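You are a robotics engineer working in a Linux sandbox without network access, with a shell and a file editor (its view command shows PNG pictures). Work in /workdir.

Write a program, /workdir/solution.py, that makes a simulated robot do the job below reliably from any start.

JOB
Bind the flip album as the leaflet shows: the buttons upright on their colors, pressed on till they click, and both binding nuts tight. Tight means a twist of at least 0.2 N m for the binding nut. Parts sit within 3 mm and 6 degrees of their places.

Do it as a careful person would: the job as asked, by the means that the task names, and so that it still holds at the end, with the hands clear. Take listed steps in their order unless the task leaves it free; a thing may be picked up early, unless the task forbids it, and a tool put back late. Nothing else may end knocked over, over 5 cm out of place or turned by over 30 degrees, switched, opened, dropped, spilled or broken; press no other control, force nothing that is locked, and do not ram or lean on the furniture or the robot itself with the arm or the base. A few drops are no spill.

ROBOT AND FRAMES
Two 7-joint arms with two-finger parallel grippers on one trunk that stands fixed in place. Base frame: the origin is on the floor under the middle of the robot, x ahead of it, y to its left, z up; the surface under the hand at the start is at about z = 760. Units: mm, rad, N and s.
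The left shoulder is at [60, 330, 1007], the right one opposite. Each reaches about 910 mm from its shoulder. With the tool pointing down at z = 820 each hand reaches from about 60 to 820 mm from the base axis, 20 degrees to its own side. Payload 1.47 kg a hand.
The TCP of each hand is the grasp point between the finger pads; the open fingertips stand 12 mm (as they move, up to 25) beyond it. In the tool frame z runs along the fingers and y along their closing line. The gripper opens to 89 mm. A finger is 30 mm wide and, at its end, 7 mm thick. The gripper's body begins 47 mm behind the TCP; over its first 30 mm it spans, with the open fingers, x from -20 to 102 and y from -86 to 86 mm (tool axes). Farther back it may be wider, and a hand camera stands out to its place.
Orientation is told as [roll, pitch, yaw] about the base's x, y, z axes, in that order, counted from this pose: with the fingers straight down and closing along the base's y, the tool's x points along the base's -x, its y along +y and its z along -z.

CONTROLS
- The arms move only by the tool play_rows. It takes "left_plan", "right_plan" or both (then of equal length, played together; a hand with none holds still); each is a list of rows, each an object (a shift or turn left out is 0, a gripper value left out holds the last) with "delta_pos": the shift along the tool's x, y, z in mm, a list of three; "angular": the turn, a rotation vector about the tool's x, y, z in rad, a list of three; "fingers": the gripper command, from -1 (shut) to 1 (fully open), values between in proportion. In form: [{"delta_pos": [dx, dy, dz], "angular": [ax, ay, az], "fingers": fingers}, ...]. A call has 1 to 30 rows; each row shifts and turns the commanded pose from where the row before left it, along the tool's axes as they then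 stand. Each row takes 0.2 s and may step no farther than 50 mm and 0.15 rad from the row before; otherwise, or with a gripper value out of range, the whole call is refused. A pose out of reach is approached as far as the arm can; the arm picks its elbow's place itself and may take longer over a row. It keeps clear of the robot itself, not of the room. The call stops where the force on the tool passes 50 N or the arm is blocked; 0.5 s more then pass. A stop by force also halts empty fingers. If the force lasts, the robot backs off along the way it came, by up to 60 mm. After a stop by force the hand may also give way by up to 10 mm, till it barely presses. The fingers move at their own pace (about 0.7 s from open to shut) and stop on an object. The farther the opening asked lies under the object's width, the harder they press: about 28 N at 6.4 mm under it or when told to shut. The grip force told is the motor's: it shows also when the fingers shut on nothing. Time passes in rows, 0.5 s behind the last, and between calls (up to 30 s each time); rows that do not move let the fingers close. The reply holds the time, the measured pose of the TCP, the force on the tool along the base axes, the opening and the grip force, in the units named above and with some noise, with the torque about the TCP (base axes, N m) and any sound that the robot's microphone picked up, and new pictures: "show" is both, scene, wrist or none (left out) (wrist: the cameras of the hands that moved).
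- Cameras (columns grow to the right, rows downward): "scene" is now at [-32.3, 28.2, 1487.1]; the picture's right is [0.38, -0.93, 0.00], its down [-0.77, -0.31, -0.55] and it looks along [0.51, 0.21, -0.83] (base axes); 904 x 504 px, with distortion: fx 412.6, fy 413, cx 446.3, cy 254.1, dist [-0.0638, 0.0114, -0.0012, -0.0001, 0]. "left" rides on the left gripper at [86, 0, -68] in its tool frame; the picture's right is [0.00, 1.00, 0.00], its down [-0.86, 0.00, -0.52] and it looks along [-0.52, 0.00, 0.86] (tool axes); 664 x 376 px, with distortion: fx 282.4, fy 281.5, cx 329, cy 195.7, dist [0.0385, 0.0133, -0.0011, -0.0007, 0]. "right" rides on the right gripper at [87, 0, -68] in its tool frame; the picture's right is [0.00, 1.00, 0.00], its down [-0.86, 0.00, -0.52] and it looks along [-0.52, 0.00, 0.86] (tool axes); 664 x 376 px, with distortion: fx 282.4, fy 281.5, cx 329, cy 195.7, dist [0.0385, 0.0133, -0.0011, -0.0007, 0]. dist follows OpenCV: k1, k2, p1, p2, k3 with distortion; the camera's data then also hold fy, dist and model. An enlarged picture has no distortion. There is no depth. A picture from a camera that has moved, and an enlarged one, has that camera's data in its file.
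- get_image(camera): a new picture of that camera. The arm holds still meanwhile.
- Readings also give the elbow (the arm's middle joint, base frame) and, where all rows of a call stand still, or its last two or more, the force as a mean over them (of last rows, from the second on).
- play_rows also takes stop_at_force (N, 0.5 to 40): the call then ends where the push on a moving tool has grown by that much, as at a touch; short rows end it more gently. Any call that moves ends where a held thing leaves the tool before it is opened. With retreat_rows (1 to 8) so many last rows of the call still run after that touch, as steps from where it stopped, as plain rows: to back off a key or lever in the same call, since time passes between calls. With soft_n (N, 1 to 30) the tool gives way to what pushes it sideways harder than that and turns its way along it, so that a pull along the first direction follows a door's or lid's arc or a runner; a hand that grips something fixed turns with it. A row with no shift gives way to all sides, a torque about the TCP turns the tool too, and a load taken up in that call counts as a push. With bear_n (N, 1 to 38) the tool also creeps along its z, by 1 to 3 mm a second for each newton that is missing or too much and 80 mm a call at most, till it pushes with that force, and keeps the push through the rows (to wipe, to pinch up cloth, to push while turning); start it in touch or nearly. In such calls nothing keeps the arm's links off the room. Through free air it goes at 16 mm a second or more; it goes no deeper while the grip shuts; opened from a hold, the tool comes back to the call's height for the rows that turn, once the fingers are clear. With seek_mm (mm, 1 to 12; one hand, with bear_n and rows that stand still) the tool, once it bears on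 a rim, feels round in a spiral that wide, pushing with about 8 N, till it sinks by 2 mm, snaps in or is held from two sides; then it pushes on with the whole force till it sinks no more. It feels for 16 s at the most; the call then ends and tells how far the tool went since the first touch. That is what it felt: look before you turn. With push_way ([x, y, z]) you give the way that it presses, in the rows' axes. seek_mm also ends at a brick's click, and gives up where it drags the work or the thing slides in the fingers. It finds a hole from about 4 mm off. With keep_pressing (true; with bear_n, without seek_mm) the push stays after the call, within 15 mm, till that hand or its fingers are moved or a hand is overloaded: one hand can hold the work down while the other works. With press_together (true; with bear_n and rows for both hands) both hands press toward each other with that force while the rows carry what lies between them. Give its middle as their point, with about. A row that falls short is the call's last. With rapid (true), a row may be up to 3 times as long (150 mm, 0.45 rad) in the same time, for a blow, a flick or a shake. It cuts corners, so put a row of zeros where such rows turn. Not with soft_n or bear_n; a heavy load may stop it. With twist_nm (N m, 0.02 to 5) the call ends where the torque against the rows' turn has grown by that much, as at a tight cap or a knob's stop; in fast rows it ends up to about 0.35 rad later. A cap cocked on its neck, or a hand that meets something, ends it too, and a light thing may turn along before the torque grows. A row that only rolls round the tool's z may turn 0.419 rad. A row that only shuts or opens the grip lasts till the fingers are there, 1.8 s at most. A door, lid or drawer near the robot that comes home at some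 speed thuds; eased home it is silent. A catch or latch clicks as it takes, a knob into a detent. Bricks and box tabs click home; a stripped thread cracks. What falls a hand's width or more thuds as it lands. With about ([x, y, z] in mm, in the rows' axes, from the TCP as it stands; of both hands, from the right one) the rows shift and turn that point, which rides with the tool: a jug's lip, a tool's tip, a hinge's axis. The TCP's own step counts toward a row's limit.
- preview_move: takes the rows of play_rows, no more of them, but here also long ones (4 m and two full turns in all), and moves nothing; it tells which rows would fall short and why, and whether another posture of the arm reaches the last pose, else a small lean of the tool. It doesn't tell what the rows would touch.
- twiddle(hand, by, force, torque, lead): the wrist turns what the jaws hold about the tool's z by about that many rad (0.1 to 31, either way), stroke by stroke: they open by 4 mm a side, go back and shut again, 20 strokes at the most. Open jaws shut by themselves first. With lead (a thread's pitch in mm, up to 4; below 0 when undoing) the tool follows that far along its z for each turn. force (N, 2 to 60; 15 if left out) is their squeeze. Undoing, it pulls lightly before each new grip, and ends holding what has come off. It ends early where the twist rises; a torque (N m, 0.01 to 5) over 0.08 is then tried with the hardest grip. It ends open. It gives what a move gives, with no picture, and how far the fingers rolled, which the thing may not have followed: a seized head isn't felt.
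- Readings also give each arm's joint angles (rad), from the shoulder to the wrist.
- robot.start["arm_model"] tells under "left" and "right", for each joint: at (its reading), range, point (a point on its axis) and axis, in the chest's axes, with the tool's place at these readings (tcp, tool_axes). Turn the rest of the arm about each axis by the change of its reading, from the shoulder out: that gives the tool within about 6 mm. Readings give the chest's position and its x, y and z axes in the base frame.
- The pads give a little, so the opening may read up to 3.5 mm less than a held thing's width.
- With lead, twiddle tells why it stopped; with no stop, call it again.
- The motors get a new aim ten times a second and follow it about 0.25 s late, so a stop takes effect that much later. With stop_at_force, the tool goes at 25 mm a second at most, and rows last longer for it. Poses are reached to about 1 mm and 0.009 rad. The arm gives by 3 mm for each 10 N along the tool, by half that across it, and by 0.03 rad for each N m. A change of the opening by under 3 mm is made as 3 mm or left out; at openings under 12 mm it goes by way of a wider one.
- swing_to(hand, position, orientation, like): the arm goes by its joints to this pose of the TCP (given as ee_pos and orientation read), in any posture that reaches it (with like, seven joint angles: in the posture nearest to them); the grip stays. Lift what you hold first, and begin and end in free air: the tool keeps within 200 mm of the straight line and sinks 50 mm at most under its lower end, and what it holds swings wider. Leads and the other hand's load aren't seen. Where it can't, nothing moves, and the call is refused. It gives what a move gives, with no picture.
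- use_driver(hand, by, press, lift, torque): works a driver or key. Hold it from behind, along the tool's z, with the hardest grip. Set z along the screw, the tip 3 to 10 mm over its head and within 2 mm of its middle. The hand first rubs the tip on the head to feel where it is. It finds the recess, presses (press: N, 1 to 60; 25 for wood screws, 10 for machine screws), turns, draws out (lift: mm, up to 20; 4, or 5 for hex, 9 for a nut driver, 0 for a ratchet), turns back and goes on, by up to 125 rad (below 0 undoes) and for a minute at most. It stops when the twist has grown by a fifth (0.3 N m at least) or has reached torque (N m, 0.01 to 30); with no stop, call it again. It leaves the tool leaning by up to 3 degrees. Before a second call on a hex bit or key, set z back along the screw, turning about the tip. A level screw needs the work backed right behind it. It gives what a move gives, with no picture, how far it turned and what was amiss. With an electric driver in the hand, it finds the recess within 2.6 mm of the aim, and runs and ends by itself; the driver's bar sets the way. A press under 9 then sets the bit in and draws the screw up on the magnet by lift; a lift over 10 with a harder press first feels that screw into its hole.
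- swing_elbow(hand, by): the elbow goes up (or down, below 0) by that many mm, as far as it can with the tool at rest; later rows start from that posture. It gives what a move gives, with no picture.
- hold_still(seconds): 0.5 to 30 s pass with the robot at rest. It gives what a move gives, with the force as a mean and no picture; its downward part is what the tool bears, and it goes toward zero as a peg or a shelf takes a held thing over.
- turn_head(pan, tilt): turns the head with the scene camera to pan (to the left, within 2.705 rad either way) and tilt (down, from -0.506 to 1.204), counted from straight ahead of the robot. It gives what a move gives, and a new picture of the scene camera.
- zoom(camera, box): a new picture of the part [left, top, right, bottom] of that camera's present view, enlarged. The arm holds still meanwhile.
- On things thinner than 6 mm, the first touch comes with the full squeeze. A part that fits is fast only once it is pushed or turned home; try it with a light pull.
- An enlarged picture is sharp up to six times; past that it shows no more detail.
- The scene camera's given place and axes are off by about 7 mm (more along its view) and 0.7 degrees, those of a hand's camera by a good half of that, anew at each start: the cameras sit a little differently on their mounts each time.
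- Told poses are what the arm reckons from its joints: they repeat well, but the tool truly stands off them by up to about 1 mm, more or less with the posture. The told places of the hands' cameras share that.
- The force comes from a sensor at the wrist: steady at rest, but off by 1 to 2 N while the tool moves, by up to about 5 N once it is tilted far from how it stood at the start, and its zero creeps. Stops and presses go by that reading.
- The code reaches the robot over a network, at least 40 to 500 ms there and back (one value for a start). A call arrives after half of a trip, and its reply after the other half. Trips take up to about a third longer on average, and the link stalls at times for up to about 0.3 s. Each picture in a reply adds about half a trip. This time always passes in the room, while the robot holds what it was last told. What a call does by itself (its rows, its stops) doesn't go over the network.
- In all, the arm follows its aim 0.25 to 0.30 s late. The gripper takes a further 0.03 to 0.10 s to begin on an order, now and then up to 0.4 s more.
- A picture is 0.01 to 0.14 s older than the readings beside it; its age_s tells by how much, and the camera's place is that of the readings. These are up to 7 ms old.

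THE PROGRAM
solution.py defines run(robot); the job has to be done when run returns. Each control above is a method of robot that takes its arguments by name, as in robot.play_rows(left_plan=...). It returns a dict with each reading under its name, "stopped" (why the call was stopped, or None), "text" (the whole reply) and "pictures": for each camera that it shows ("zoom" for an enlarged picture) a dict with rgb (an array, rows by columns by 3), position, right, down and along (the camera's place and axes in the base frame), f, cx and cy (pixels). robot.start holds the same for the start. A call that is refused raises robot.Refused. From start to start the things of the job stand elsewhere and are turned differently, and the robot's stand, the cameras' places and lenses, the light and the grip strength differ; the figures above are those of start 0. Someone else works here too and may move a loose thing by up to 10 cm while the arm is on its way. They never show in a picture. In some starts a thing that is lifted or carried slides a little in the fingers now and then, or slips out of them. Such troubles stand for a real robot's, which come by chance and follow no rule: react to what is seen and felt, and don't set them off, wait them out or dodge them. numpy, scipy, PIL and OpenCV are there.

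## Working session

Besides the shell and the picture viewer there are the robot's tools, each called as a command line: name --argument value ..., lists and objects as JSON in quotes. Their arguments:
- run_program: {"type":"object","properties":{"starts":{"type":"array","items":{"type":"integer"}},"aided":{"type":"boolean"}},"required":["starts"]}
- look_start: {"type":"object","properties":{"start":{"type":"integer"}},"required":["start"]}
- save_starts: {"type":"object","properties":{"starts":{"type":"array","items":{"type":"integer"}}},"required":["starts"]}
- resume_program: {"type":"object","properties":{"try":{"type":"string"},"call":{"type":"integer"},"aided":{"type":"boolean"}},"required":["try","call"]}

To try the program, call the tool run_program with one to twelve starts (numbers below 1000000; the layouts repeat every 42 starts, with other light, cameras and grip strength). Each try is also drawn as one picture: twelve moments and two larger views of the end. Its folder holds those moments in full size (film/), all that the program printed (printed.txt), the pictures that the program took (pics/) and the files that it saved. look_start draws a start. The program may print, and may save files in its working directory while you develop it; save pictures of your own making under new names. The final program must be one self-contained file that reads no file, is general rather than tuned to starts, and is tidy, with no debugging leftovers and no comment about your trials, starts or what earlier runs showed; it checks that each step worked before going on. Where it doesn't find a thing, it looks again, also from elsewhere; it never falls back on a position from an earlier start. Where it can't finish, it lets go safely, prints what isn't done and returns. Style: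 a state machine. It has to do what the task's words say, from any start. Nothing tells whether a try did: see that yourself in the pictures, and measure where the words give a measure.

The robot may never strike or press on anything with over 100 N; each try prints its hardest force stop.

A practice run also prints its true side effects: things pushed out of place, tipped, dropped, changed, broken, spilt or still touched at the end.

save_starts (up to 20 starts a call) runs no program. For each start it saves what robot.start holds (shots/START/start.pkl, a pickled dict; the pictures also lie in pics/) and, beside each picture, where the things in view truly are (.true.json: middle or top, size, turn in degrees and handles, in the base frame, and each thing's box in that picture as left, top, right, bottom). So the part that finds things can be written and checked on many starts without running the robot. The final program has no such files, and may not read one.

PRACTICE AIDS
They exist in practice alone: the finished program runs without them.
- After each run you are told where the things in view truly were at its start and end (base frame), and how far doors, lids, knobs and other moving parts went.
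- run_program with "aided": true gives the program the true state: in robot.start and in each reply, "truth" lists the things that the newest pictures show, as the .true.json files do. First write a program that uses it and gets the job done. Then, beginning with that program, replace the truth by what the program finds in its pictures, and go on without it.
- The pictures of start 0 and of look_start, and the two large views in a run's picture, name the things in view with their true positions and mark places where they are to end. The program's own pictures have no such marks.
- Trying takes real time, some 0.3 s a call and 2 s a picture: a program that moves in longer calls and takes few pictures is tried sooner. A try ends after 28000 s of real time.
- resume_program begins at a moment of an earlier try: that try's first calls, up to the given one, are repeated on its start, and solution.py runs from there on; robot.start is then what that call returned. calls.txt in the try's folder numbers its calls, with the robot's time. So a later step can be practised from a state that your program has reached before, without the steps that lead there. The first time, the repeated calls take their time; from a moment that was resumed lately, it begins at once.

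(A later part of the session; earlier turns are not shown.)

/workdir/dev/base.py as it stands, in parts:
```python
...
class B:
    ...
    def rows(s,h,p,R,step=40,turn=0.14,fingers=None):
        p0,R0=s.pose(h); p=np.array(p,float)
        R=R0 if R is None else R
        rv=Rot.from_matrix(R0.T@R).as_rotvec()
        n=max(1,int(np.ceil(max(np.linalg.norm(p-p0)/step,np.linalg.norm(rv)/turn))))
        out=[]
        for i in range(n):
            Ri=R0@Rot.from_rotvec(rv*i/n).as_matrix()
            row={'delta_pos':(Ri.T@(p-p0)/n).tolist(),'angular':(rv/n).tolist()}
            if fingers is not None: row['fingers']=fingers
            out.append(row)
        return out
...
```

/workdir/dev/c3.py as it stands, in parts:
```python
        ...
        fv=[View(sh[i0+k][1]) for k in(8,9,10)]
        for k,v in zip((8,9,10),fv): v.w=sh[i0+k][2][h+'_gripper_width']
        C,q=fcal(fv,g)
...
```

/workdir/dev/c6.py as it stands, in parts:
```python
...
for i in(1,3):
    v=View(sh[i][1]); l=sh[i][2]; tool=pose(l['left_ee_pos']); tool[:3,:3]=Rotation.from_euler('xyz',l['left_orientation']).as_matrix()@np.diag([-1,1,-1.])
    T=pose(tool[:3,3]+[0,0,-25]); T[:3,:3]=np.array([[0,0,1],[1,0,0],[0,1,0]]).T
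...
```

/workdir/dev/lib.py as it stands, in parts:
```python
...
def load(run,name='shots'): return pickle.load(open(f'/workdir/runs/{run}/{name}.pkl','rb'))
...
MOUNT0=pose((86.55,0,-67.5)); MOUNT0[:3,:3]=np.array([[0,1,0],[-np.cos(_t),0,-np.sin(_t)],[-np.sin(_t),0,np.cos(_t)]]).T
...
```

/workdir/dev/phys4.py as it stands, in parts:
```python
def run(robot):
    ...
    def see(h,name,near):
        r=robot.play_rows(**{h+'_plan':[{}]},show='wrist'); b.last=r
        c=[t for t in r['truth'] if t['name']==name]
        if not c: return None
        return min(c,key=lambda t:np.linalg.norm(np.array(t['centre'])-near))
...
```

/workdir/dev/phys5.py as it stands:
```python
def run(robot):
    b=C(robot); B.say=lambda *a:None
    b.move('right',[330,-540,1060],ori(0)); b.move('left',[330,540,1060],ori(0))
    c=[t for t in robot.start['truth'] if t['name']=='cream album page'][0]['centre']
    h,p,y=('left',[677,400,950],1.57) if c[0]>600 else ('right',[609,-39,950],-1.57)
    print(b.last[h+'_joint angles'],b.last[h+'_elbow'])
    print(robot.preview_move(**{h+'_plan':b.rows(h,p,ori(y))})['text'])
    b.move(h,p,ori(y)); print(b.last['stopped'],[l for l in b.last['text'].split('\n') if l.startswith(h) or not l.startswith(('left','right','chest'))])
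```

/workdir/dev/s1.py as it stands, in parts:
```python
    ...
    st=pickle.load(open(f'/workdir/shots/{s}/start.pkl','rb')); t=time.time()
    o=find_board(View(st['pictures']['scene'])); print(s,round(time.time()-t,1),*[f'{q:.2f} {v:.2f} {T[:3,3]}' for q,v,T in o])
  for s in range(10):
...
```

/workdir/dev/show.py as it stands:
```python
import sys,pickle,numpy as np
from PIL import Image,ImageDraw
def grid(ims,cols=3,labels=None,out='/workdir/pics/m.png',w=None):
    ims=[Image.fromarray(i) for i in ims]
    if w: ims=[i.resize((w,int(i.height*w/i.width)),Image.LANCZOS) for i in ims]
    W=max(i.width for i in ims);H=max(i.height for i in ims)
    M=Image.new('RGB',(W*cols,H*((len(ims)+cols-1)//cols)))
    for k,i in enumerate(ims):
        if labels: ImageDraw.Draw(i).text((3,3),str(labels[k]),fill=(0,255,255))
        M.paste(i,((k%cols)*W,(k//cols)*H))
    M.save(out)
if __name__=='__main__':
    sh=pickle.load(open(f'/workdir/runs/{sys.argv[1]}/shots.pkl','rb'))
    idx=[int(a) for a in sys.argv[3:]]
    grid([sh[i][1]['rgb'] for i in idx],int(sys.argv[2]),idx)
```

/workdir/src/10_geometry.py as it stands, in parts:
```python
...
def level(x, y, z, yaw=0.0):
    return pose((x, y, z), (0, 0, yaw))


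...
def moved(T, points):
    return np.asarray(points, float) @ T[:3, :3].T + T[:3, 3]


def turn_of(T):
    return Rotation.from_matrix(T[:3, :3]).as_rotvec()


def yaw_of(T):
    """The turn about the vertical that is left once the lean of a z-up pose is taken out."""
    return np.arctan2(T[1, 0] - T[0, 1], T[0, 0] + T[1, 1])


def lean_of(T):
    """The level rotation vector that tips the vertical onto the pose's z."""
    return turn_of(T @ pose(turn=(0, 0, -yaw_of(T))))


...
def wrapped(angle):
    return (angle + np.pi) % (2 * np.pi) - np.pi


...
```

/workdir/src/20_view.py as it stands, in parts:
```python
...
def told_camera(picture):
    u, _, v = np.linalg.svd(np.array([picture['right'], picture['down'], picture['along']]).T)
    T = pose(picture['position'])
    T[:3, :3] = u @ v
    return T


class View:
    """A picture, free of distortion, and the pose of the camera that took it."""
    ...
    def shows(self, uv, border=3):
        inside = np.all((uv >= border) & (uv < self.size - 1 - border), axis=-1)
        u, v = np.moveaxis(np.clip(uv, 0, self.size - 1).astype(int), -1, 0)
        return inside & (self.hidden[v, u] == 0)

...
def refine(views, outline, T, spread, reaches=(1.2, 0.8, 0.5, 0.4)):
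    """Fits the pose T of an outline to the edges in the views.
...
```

View /workdir/pics/m.png

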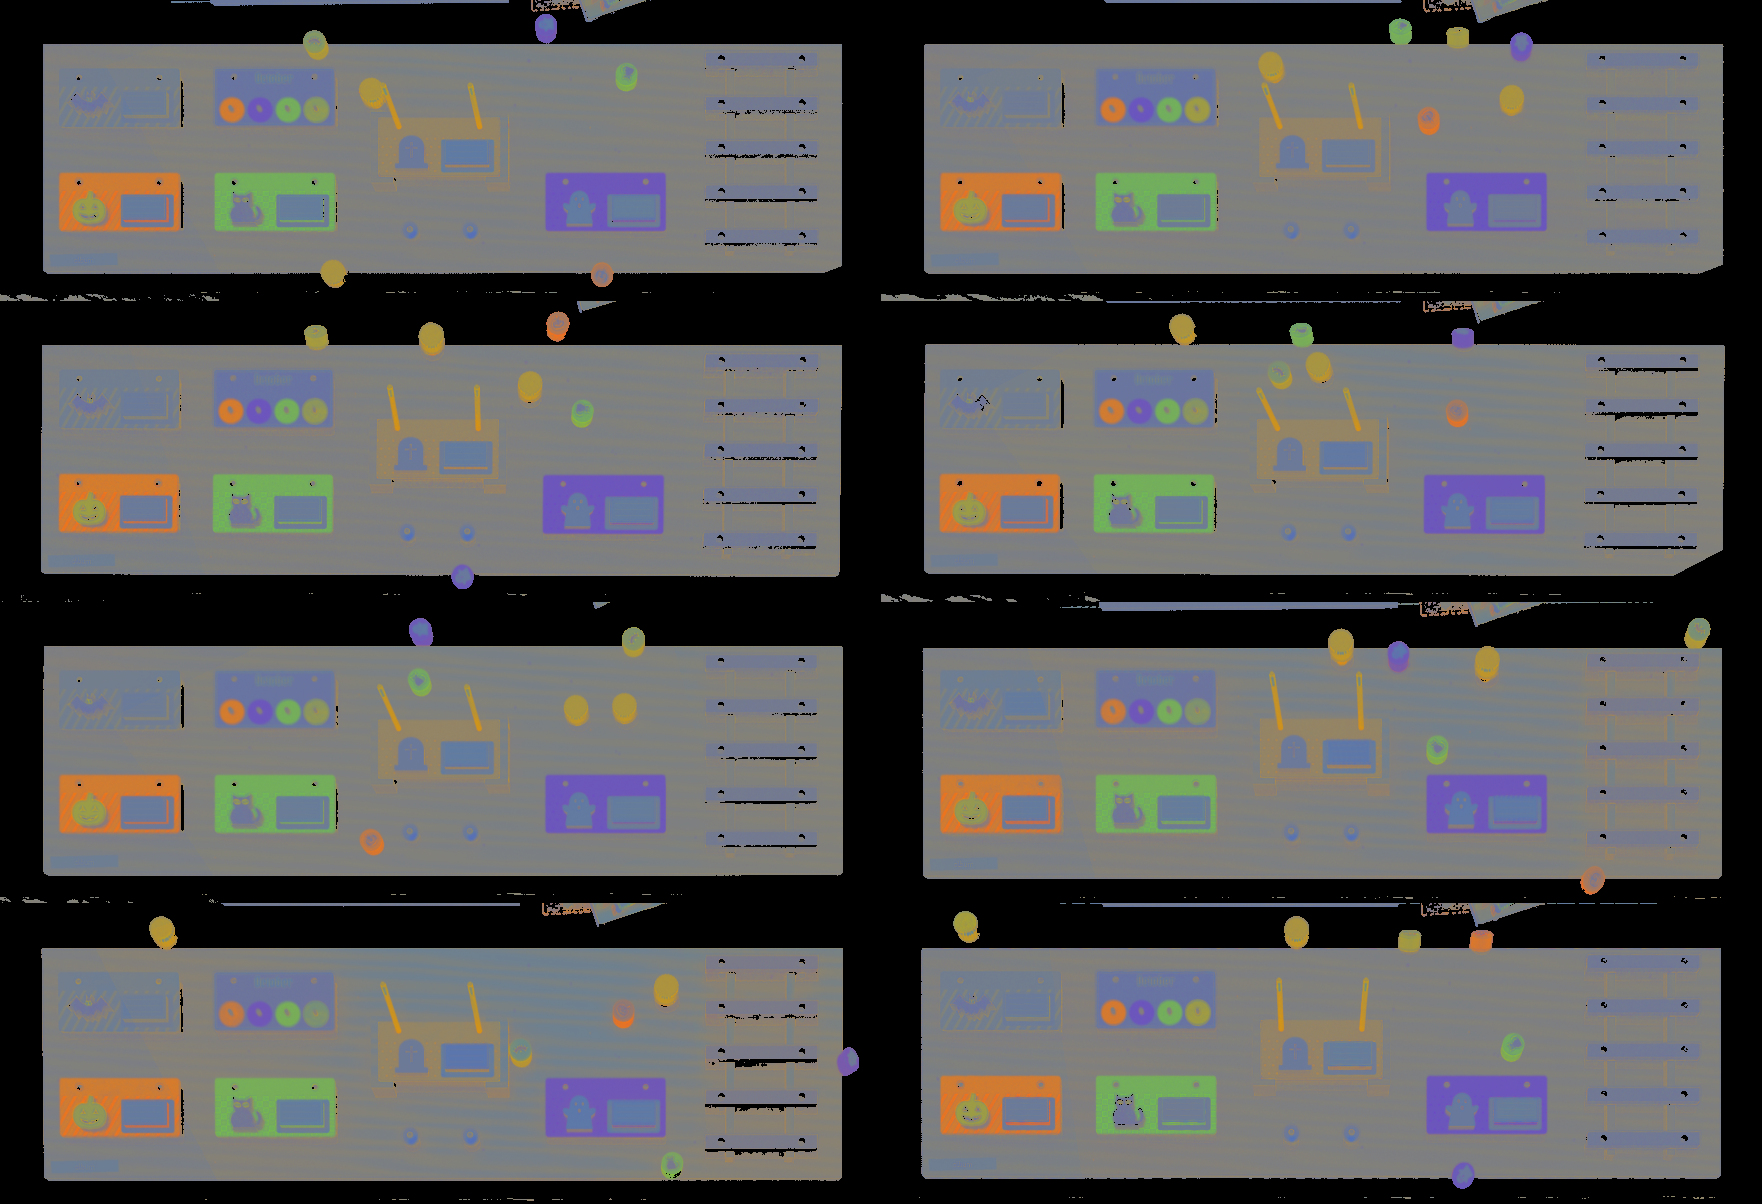

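```bash
cd /workdir/src && cat > 00_head.py <<'E'
"""Binds the flip album as its leaflet shows.

The head camera finds the board and the parts on and round it. Each part is then measured with a hand
camera, picked up, measured again in the fingers, and put in its place under force control; a look at
the album confirms each step. A part that lies badly or out of the placing hand's reach is first set
down on a free spot of the board. Units: mm, rad, N and N m; poses are 4 x 4 matrices in the base frame.
"""
from collections import namedtuple
from itertools import product

import cv2
import numpy as np
from scipy.spatial.transform import Rotation

# The workplace
TABLE_Z = 760.0
BOARD_HALF = (114.4, 405.0)
BOARD_DEPTH = 6.0
BOARD_Z = TABLE_Z + BOARD_DEPTH
WALL_X = BOARD_HALF[0] + 40     # the hands stay in front of whatever stands behind the board
WALL_SLOPE = 0.3

# The album, whose frame lies in the middle of the back cover's top face, with x toward the posts
ALBUM_Z = BOARD_Z + 14.8
POST_X, POST_Y, POST_HEIGHT = 20.0, 40.0, 53.1
PEG_X, PEG_HEIGHT = -13.0, 4.4
THREAD_PITCH = 1.0

# The robot
SHOULDER = np.array([60.0, 330.0, 1007.0])
WRIST_LENGTH, SHOULDER_OFFSET, ARM_LENGTH = 247.0, 76.0, 630.0
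MAX_ROLL = 2.7                  # of the last joint, either way
FULL_OPENING = 89.0
CAMERA_TILT = 0.544
DOWN = np.diag([-1.0, 1.0, -1.0, 1.0])
PARK = np.array([330.0, 540.0, 1060.0])
LOOK_Z = BOARD_Z + 120

# Pictures
FAINTEST_EDGE, FAIR_EDGE, CLEAR_EDGE = 0.8, 3.0, 5.0


E
cat > 15_outline.py <<'E'
# ---------------------------------------------------------------- outlines (points, tangents) and solids

def joined(*outlines):
    return tuple(np.vstack(group) for group in zip(*outlines))


def line(a, b, pitch=2.0):
    a, b = np.array(a, float), np.array(b, float)
    length = np.linalg.norm(b - a)
    n = max(1, round(length / pitch))
    return a + (np.arange(n)[:, None] + 0.5) / n * (b - a), np.tile((b - a) / length, (n, 1))


def polygon(corners, pitch=0.8):
    points = np.array([(*map(float, corner.split(',')), 0) for corner in corners.split()])
    return joined(*(line(a, b, pitch) for a, b in zip(points, np.roll(points, 1, 0))))


def arc(x, y, z, radius, middle=0.0, half=np.pi, pitch=1.0):
    n = max(6, round(2 * half * radius / pitch))
    a = middle + half * (2 * (np.arange(n) + 0.5) / n - 1)
    return (np.c_[x + radius * np.cos(a), y + radius * np.sin(a), np.full(n, z)],
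            np.c_[-np.sin(a), np.cos(a), np.zeros(n)])


def box(x, y, z, half_x, half_y, corner=3.0, pitch=2.0, eye=None, depth=0.0):
    """A level rectangle; with eye and depth, the silhouette of the block under it."""
    sides = []
    for s in (-1, 1):
        zx, zy = (z - depth * (eye is not None and s * (eye[k] - (x, y)[k]) > (half_x, half_y)[k]) for k in (0, 1))
        sides += [line((x + s * half_x, y - half_y + corner, zx), (x + s * half_x, y + half_y - corner, zx), pitch),
                  line((x - half_x + corner, y + s * half_y, zy), (x + half_x - corner, y + s * half_y, zy), pitch)]
    return joined(*sides)


def facing(eye, x, y, radius):
    """The middle and the half width (angles) of the side of an upright cylinder that shows from eye."""
    away = np.hypot(eye[0] - x, eye[1] - y)
    return np.arctan2(eye[1] - y, eye[0] - x), np.arccos(min(0.99, radius / max(away, 1e-6)))


def flanks(eye, x, y, top, bottom, radius):
    """The two lines that bound an upright cylinder as seen from eye."""
    toward, half = facing(eye, x, y, radius)
    spots = [(x + radius * np.cos(toward + s * half), y + radius * np.sin(toward + s * half)) for s in (-1, 1)]
    return joined(*(line((*spot, top), (*spot, bottom), 1.0) for spot in spots))


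def drum(eye, radius, top, bottom):
    """The silhouette of a cylinder about the z axis."""
    toward, half = facing(eye, 0, 0, radius)
    rims = [arc(0, 0, z, radius, toward + np.pi, np.pi - half) if shown else arc(0, 0, z, radius, toward, half)
            for z, shown in ((top, eye[2] > top), (bottom, eye[2] < bottom))]
    return joined(*rims, flanks(eye, 0, 0, top, bottom, radius))


def span(low, high, pitch):
    return np.linspace(low, high, int(np.ceil(abs(high - low) / pitch)) + 1)


def lattice(xs, ys, zs):
    return np.stack(np.meshgrid(xs, ys, zs), -1).reshape(-1, 3)


def block(x, y, half_x, half_y, top, bottom=None):
    """Points that fill a block."""
    return lattice(span(x - half_x, x + half_x, 0.9), span(y - half_y, y + half_y, 0.9),
                   span(top, top if bottom is None else bottom, 3.0))


def cylinder(x, y, radius, top, bottom=None):
    points = block(x, y, radius, radius, top, bottom)
    return points[np.hypot(points[:, 0] - x, points[:, 1] - y) <= radius + 0.2]


E
cat > 50_hand.py <<'E'
# ---------------------------------------------------------------- the robot

def fingertip(opening):
    """How far the fingertips stand beyond the TCP."""
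    return np.sqrt(55 ** 2 - (opening / 2 - 9) ** 2) - 30.04


def finger_outline(opening):
    """The fingers' edges that the hand camera sees, in the tool frame."""
    z, edges = fingertip(opening) - 0.18 * ((opening - 20) / 69) ** 2, []
    for s in (-1, 1):
        y = s * (opening / 2 + 0.06)
        edges += [line((14.6, y + s * 2.5, z - 0.33), (14.6, y + s * 6, z - 0.33), 0.5),
                  line((16, y + s * 6.85, z - 3), (16, y + s * 6.85, z - 13), 0.7),
                  line((-11, y, z - 0.53), (11, y, z - 0.53), 1.0),
                  line((-14.86, y, z - 6), (-14.86, y, z - 32), 1.0),
                  line((7.66, y + s * 13.87, z - 5.19), (7.66, y + s * 13.87, z - 14.19), 0.7),
                  line((7.66, y + s * 8, z - 3.19), (7.66, y + s * 10.5, z - 3.19), 0.4)]
    return joined(*edges)


def gripper_body(width, opening):
    """Points on the gripper's underside, in the tool frame, as it goes from opening to width."""
    z, inner, outer = fingertip(width), width / 2, opening / 2
    side = np.vstack([
        lattice(span(-15.5, 15.5, 2.5), span(inner + 0.5, outer + 6.8, 2.5), [z]),
        lattice([-15.5, 15.5], [inner + 0.5, outer + 6.8], span(z - 4, z - 40, 4)),
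        lattice(span(-8, 8, 4), [outer + 10.5, outer + 14], [z - 5]),
        *(lattice(span(-15, 15, 5), span(outer + near, outer + far, 5), [z - rise])
          for near, far, rise in ((0, 20, 41), (20, 32, 50), (32, 53, 60)))])
    return np.vstack([side, side * (1, -1, 1), lattice(span(-28, 28, 6), span(-54, 54, 6), [-47]),
                      lattice(span(30, 104, 6), span(-30, 30, 6), [-55]),
                      lattice([-50, 50, 104], [-50, 50], [-100])])


def tool_at(place, yaw, lean=(0, 0, 0)):
    return pose(place, lean) @ level(0, 0, 0, yaw) @ DOWN


def heading(tool):
    return yaw_of(tool @ DOWN)


class Link:
    """The robot's controls; keeps the latest readings."""

    def __init__(self, robot):
        self.robot, self.now = robot, dict(robot.start)
        self.lenses = dict(robot.start['pictures'])

    def call(self, control, **arguments):
        reply = getattr(self.robot, control)(**arguments)
        self.now.update(reply)
        return reply

    def zoom(self, camera, camera_pose, points):
        """An enlarged picture of the part of a camera's view that holds these points."""
        lens = self.lenses[camera]
        size = np.array(lens['rgb'].shape[1::-1])
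        d = moved(np.linalg.inv(camera_pose), points)
        ray = np.clip(d[:, :2] / np.maximum(d[:, 2:], 1.0), -1.5, 1.5)
        uv = ray * (1 + lens['dist'][0] * (ray * ray).sum(1, keepdims=True)) * lens['f'] + (lens['cx'], lens['cy'])
        extent = size * np.clip((np.ptp(uv, axis=0) / size).max(), 1 / 6, 1)
        corner = np.clip((uv.min(0) + uv.max(0) - extent) / 2, 0, size - extent)
        return self.call('zoom', camera=camera, box=[int(v) for v in (*corner, *(corner + extent))])['pictures']['zoom']


class Hand:
    """One arm with its gripper and camera."""

    def __init__(self, link, name):
        self.link, self.name = link, name
        self.side = 1 if name == 'left' else -1
        self.shoulder = SHOULDER * (1, self.side, 1)
        self.aim = self.pose
        self.parked = False
        self.correction = None
        told = told_camera(link.lenses[name])
        self.mount = pose(turn=(0, -CAMERA_TILT, 0)) @ level(0, 0, 0, np.pi / 2)
        self.mount[:3, 3] = self.mount[:3, :3] @ told[:3, :3].T @ (told[:3, 3] - self.pose[:3, 3])

    def reading(self, name):
        return self.link.now[f'{self.name}_{name}']

    @property
    def pose(self):
        return pose(self.reading('ee_pos'), Rotation.from_euler('xyz', self.reading('orientation')).as_rotvec()) @ DOWN

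    @property
    def opening(self):
        return self.reading('gripper_width')

    def bearing(self, tool):
        wrist = moved(tool, (0, 0, -WRIST_LENGTH)) - self.shoulder
        return np.arctan2(wrist[1], wrist[0])

    def roll(self, tool):
        """Where the last joint stands in its range at this pose, counted like the yaw."""
        return wrapped(heading(tool) + np.pi - self.bearing(tool))

    def present_roll(self):
        joint = self.side * self.reading('joint angles')[6]
        return joint + wrapped(self.roll(self.aim) - joint)

    def reaches(self, tool):
        wrist = (moved(tool, (0, 0, -WRIST_LENGTH)) - self.shoulder) @ tool[:3, :3]
        return (np.hypot(np.hypot(*wrist[:2]) - SHOULDER_OFFSET, wrist[2]) <= ARM_LENGTH
                and abs(self.roll(tool)) <= MAX_ROLL)

    def way(self, goal, step=40.0, turn=None):
        """Poses on the straight way to goal; the hand turns the way round that its last joint allows."""
        if turn is None:
            turn = self.roll(goal) - self.present_roll() + wrapped(self.bearing(goal) - self.bearing(self.aim))
        shift, lean = goal[:3, 3] - self.aim[:3, 3], lean_of(self.aim @ DOWN)
        tip = lean_of(goal @ DOWN) - lean
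        n = int(max(np.linalg.norm(shift) / step, np.hypot(turn, np.linalg.norm(tip)) / 0.135)) + 1
        return [tool_at(self.aim[:3, 3] + t * shift, heading(self.aim) + t * turn, lean + t * tip)
                for t in np.arange(1, n + 1) / n]

    def play(self, poses, opening=None, **options):
        """Moves through the poses. Returns why the move was stopped, or None."""
        for first in range(0, len(poses), 30):
            rows = []
            for goal in poses[first:first + 30]:
                step, self.aim = np.linalg.inv(self.aim) @ goal, goal
                rows.append({'delta_pos': step[:3, 3].tolist(), 'angular': turn_of(step).tolist()})
            if opening is not None:
                rows[0]['fingers'] = float(np.clip(2 * opening / FULL_OPENING - 1, -1, 1))
            self.parked = False
            stopped = self.link.call('play_rows', **{f'{self.name}_plan': rows}, **options)['stopped']
            miss = np.linalg.inv(self.aim) @ self.pose
            if stopped or np.linalg.norm(miss[:3, 3]) > 6 or np.linalg.norm(turn_of(miss)) > 0.06:
                self.aim = self.pose
                return stopped or 'the arm fell short'
        self.aim = self.aim @ pose(0.5 * miss[:3, 3], 0.5 * turn_of(miss))
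        return None

    def go(self, goal, step=40.0, opening=None, **options):
        return self.play(self.way(goal, step), opening, **options)

    def grip(self, opening):
        self.link.call('play_rows', **{f'{self.name}_plan': [
            {'fingers': float(np.clip(2 * opening / FULL_OPENING - 1, -1, 1))}]})

    def park(self):
        if not self.parked:
            goal = tool_at(PARK * (1, self.side, 1), 0)
            roll = np.clip(self.present_roll(), -2.0, 2.0)
            self.go(tool_at(goal[:3, 3], roll - np.pi + self.bearing(goal)))
            self.parked = True

    def view(self, points):
        """An enlarged picture of these points; the view also tells the tool's pose at that moment."""
        picture = self.link.zoom(self.name, self.pose @ self.mount @ self.correction, points)
        view = View(picture, self.correction)
        view.tool = view.told @ np.linalg.inv(self.mount)
        return view

    def calibrate(self):
        """Finds how the camera truly sits on the hand from the look of the fingers; returns the fit's score."""
        self.correction, views = np.eye(4), []
        for opening in (FULL_OPENING, 50, 20):
            self.grip(opening)
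            outline = finger_outline(self.opening)
            points = np.vstack([outline[0] + margin for margin in (-9, 9)])
            views.append(self.view(moved(self.pose, points)))
            views[-1].outline, views[-1].camera = outline, self.mount
        seen, score = refine(views, lambda view, _: view.outline, np.eye(4), (4, 4, 4, 0.005, 0.005, 0.005),
                             (8, 7, 6, 4, 2.5, 1.5, 0.8, 0.5))
        self.correction = np.linalg.inv(seen @ self.mount) @ self.mount
        return score


E
cd ../dev && python - <<'E'
from lib import *
print(np.arcsin(.5175)); print(pose(turn=(0,-CAMERA_TILT,0))@level(0,0,0,np.pi/2)); print(MOUNT0)
for s in range(8):
    st=pickle.load(open(f'/workdir/shots/{s}/start.pkl','rb'))
    class R: start=st
    L=Link(R); print([ (h.mount[:3,3], round(h.present_roll(),2), h.reading('joint angles')[6], turn_of(np.linalg.inv(h.pose@h.mount)@told_camera(st['pictures'][h.name]))*1000) for h in (Hand(L,'left'),Hand(L,'right'))])
E
```

```text
0.5439267187478577
[[ 0.   -0.86 -0.52  0.  ]
 [ 1.    0.    0.    0.  ]
 [ 0.   -0.52  0.86  0.  ]
 [ 0.    0.    0.    1.  ]]
[[  0.    -0.86  -0.52  86.55]
 [  1.     0.     0.     0.  ]
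 [  0.    -0.52   0.86 -67.5 ]
 [  0.     0.     0.     1.  ]]
[(array([ 86.91,   0.29, -67.19]), np.float64(-2.83), -2.735, array([ 0.08, -0.44, -0.31])), (array([ 86.3 ,  -0.02, -67.97]), np.float64(2.57), -2.431, array([-0.5 , -1.28,  0.44]))]
[(array([ 87.07,   0.38, -66.94]), np.float64(-2.77), -2.695, array([1.5 , 1.01, 0.61])), (array([ 86.75,   0.07, -67.86]), np.float64(2.72), -2.435, array([1.28, 1.  , 0.82]))]
[(array([ 86.27,  -0.07, -67.34]), np.float64(-2.64), -2.601, array([-0.5 ,  0.11, -0.4 ])), (array([ 86.57,   0.12, -67.84]), np.float64(-3.06), 2.709, array([-0.5 ,  1.67, -0.58]))]
[(array([ 87.41,   0.12, -66.95]), np.float64(-2.85), -2.363, array([ 2.69, -0.09, -0.62])), (array([ 86.61,   0.09, -67.68]), np.float64(2.62), -2.616, array([ 2.22, -0.6 , -0.33]))]
[(array([ 86.9 ,  -0.07, -67.33]), np.float64(-2.99), -2.642, array([-1.52,  1.22, -1.26])), (array([ 86.5 ,   0.12, -68.  ]), np.float64(2.57), -2.443, array([-1.97, -0.87, -0.18]))]
[(array([ 86.24,   0.1 , -66.97]), np.float64(2.64), 2.505, array([-0.86,  0.26,  0.6 ])), (array([ 86.57,  -0.21, -67.86]), np.float64(2.71), -2.382, array([-0.89, -0.24, -0.52]))]
[(array([ 86.16,   0.2 , -67.09]), np.float64(-2.64), -2.419, array([-0.16, -0.96, -0.89])), (array([ 86.54,  -0.31, -68.07]), np.float64(2.76), -2.429, array([-0.86, -0.45,  0.89]))]
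[(array([ 87.25,  -0.07, -67.23]), np.float64(-2.52), -2.456, array([ 0.8 , -0.53,  0.33])), (array([ 86.58,   0.05, -67.83]), np.float64(2.89), -2.424, array([-0.29, -1.84,  0.18]))]
```

```bash
cd /workdir/dev && python - <<'E'
from lib import *
st=pickle.load(open(f'/workdir/shots/0/start.pkl','rb'))
class R: start=st
L=Link(R); H={n:Hand(L,n) for n in('left','right')}
for run in ('008_start1','008_start2','008_start4','008_start6','006_start0','009_start0','010_start0'):
    sh=load(run)
    for n,h in H.items():
        M=[];E=[]
        for cam,p,rd in sh:
            if cam!=n: continue
            L.now.update(rd); told=told_camera(p); M.append(np.r_[h.mount[:3,:3]@told[:3,:3].T@(told[:3,3]-h.pose[:3,3]),1000*turn_of(np.linalg.inv(h.pose@h.mount)@told)])
            E.append((h.roll(h.pose),wrapped(h.side*h.reading('joint angles')[6]-h.roll(h.pose))))
        if M:
            print(run,n,np.mean(M,0),np.std(M,0)); E=np.unique(np.round(E,1),axis=0); print('    ',' '.join(f'{a:.1f}:{b:.1f}' for a,b in E))
E
```

```text
008_start1 left [ 86.44   0.2  -67.22  -0.52   0.08  -0.61] [0.3  0.25 0.23 0.39 1.15 0.8 ]
     -2.6:0.0 -1.3:-0.0 -1.2:-0.0 -1.0:-0.0 -0.2:0.0
008_start1 right [ 86.64  -0.12 -67.8    1.1    0.6    0.06] [0.23 0.41 0.17 0.75 1.09 0.76]
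     -0.2:0.6 0.8:0.4 0.9:0.4 2.2:0.3
008_start2 left [ 86.78  -0.27 -67.53  -0.24  -1.1   -0.46] [0.35 0.18 0.36 0.43 1.07 1.52]
     -2.4:-0.0 -1.1:-0.1 -1.0:-0.1 -0.8:-0.1 0.0:-0.1
008_start2 right [ 86.55   0.04 -67.86  -0.02   1.25  -0.68] [0.14 0.09 0.13 0.76 0.47 0.4 ]
     2.3:0.9
008_start4 left [ 86.54   0.12 -67.14  -0.11  -0.72  -1.37] [0.17 0.49 0.11 1.75 0.75 1.01]
     -2.7:0.1 -1.4:-0.0 -1.3:0.0 -1.1:-0.1 -0.3:0.1
008_start4 right [ 86.67   0.33 -67.76   0.58   2.29  -0.22] [0.35 0.36 0.22 0.91 0.89 1.52]
     -0.3:0.5 0.7:0.4 0.8:0.4 2.1:0.3
008_start6 left [ 86.2   -0.4  -66.84   0.19  -1.02   0.13] [0.18 0.27 0.2  1.68 0.36 1.1 ]
     -2.6:-0.1 -1.3:-0.2 -1.0:-0.2 -0.2:-0.2
008_start6 right [ 86.59   0.17 -68.18   0.13   1.47  -0.03] [0.48 0.39 0.3  1.17 0.92 1.25]
     -0.1:-0.4 0.9:-0.5 0.9:-0.4 2.2:-0.4
006_start0 left [ 86.48   0.17 -66.89   0.57  -0.88   0.05] [0.4  0.45 0.24 1.51 0.89 1.4 ]
     -3.0:-0.0 -2.8:-0.0 -2.5:0.4 -2.4:0.1 -2.2:0.4 -2.0:0.0 -1.7:0.1 -1.6:0.0 -1.4:-0.2 -1.3:-0.0 -1.2:-0.1 -0.9:0.3 -0.8:0.1 -0.6:0.3 -0.0:0.1 0.3:-0.0 2.7:0.5 2.8:0.4 3.1:0.1 3.1:0.3
009_start0 left [ 86.06   0.2  -66.79   0.86  -1.25   0.47] [0.3  0.18 0.17 0.56 0.53 0.68]
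     -1.2:-0.1 -1.2:-0.0
010_start0 left [ 86.57  -0.04 -66.85   0.18  -0.44   0.34] [0.42 0.2  0.35 0.79 0.91 1.1 ]
     -1.3:0.0 -1.2:-0.0 1.9:0.0 2.0:-0.0
```

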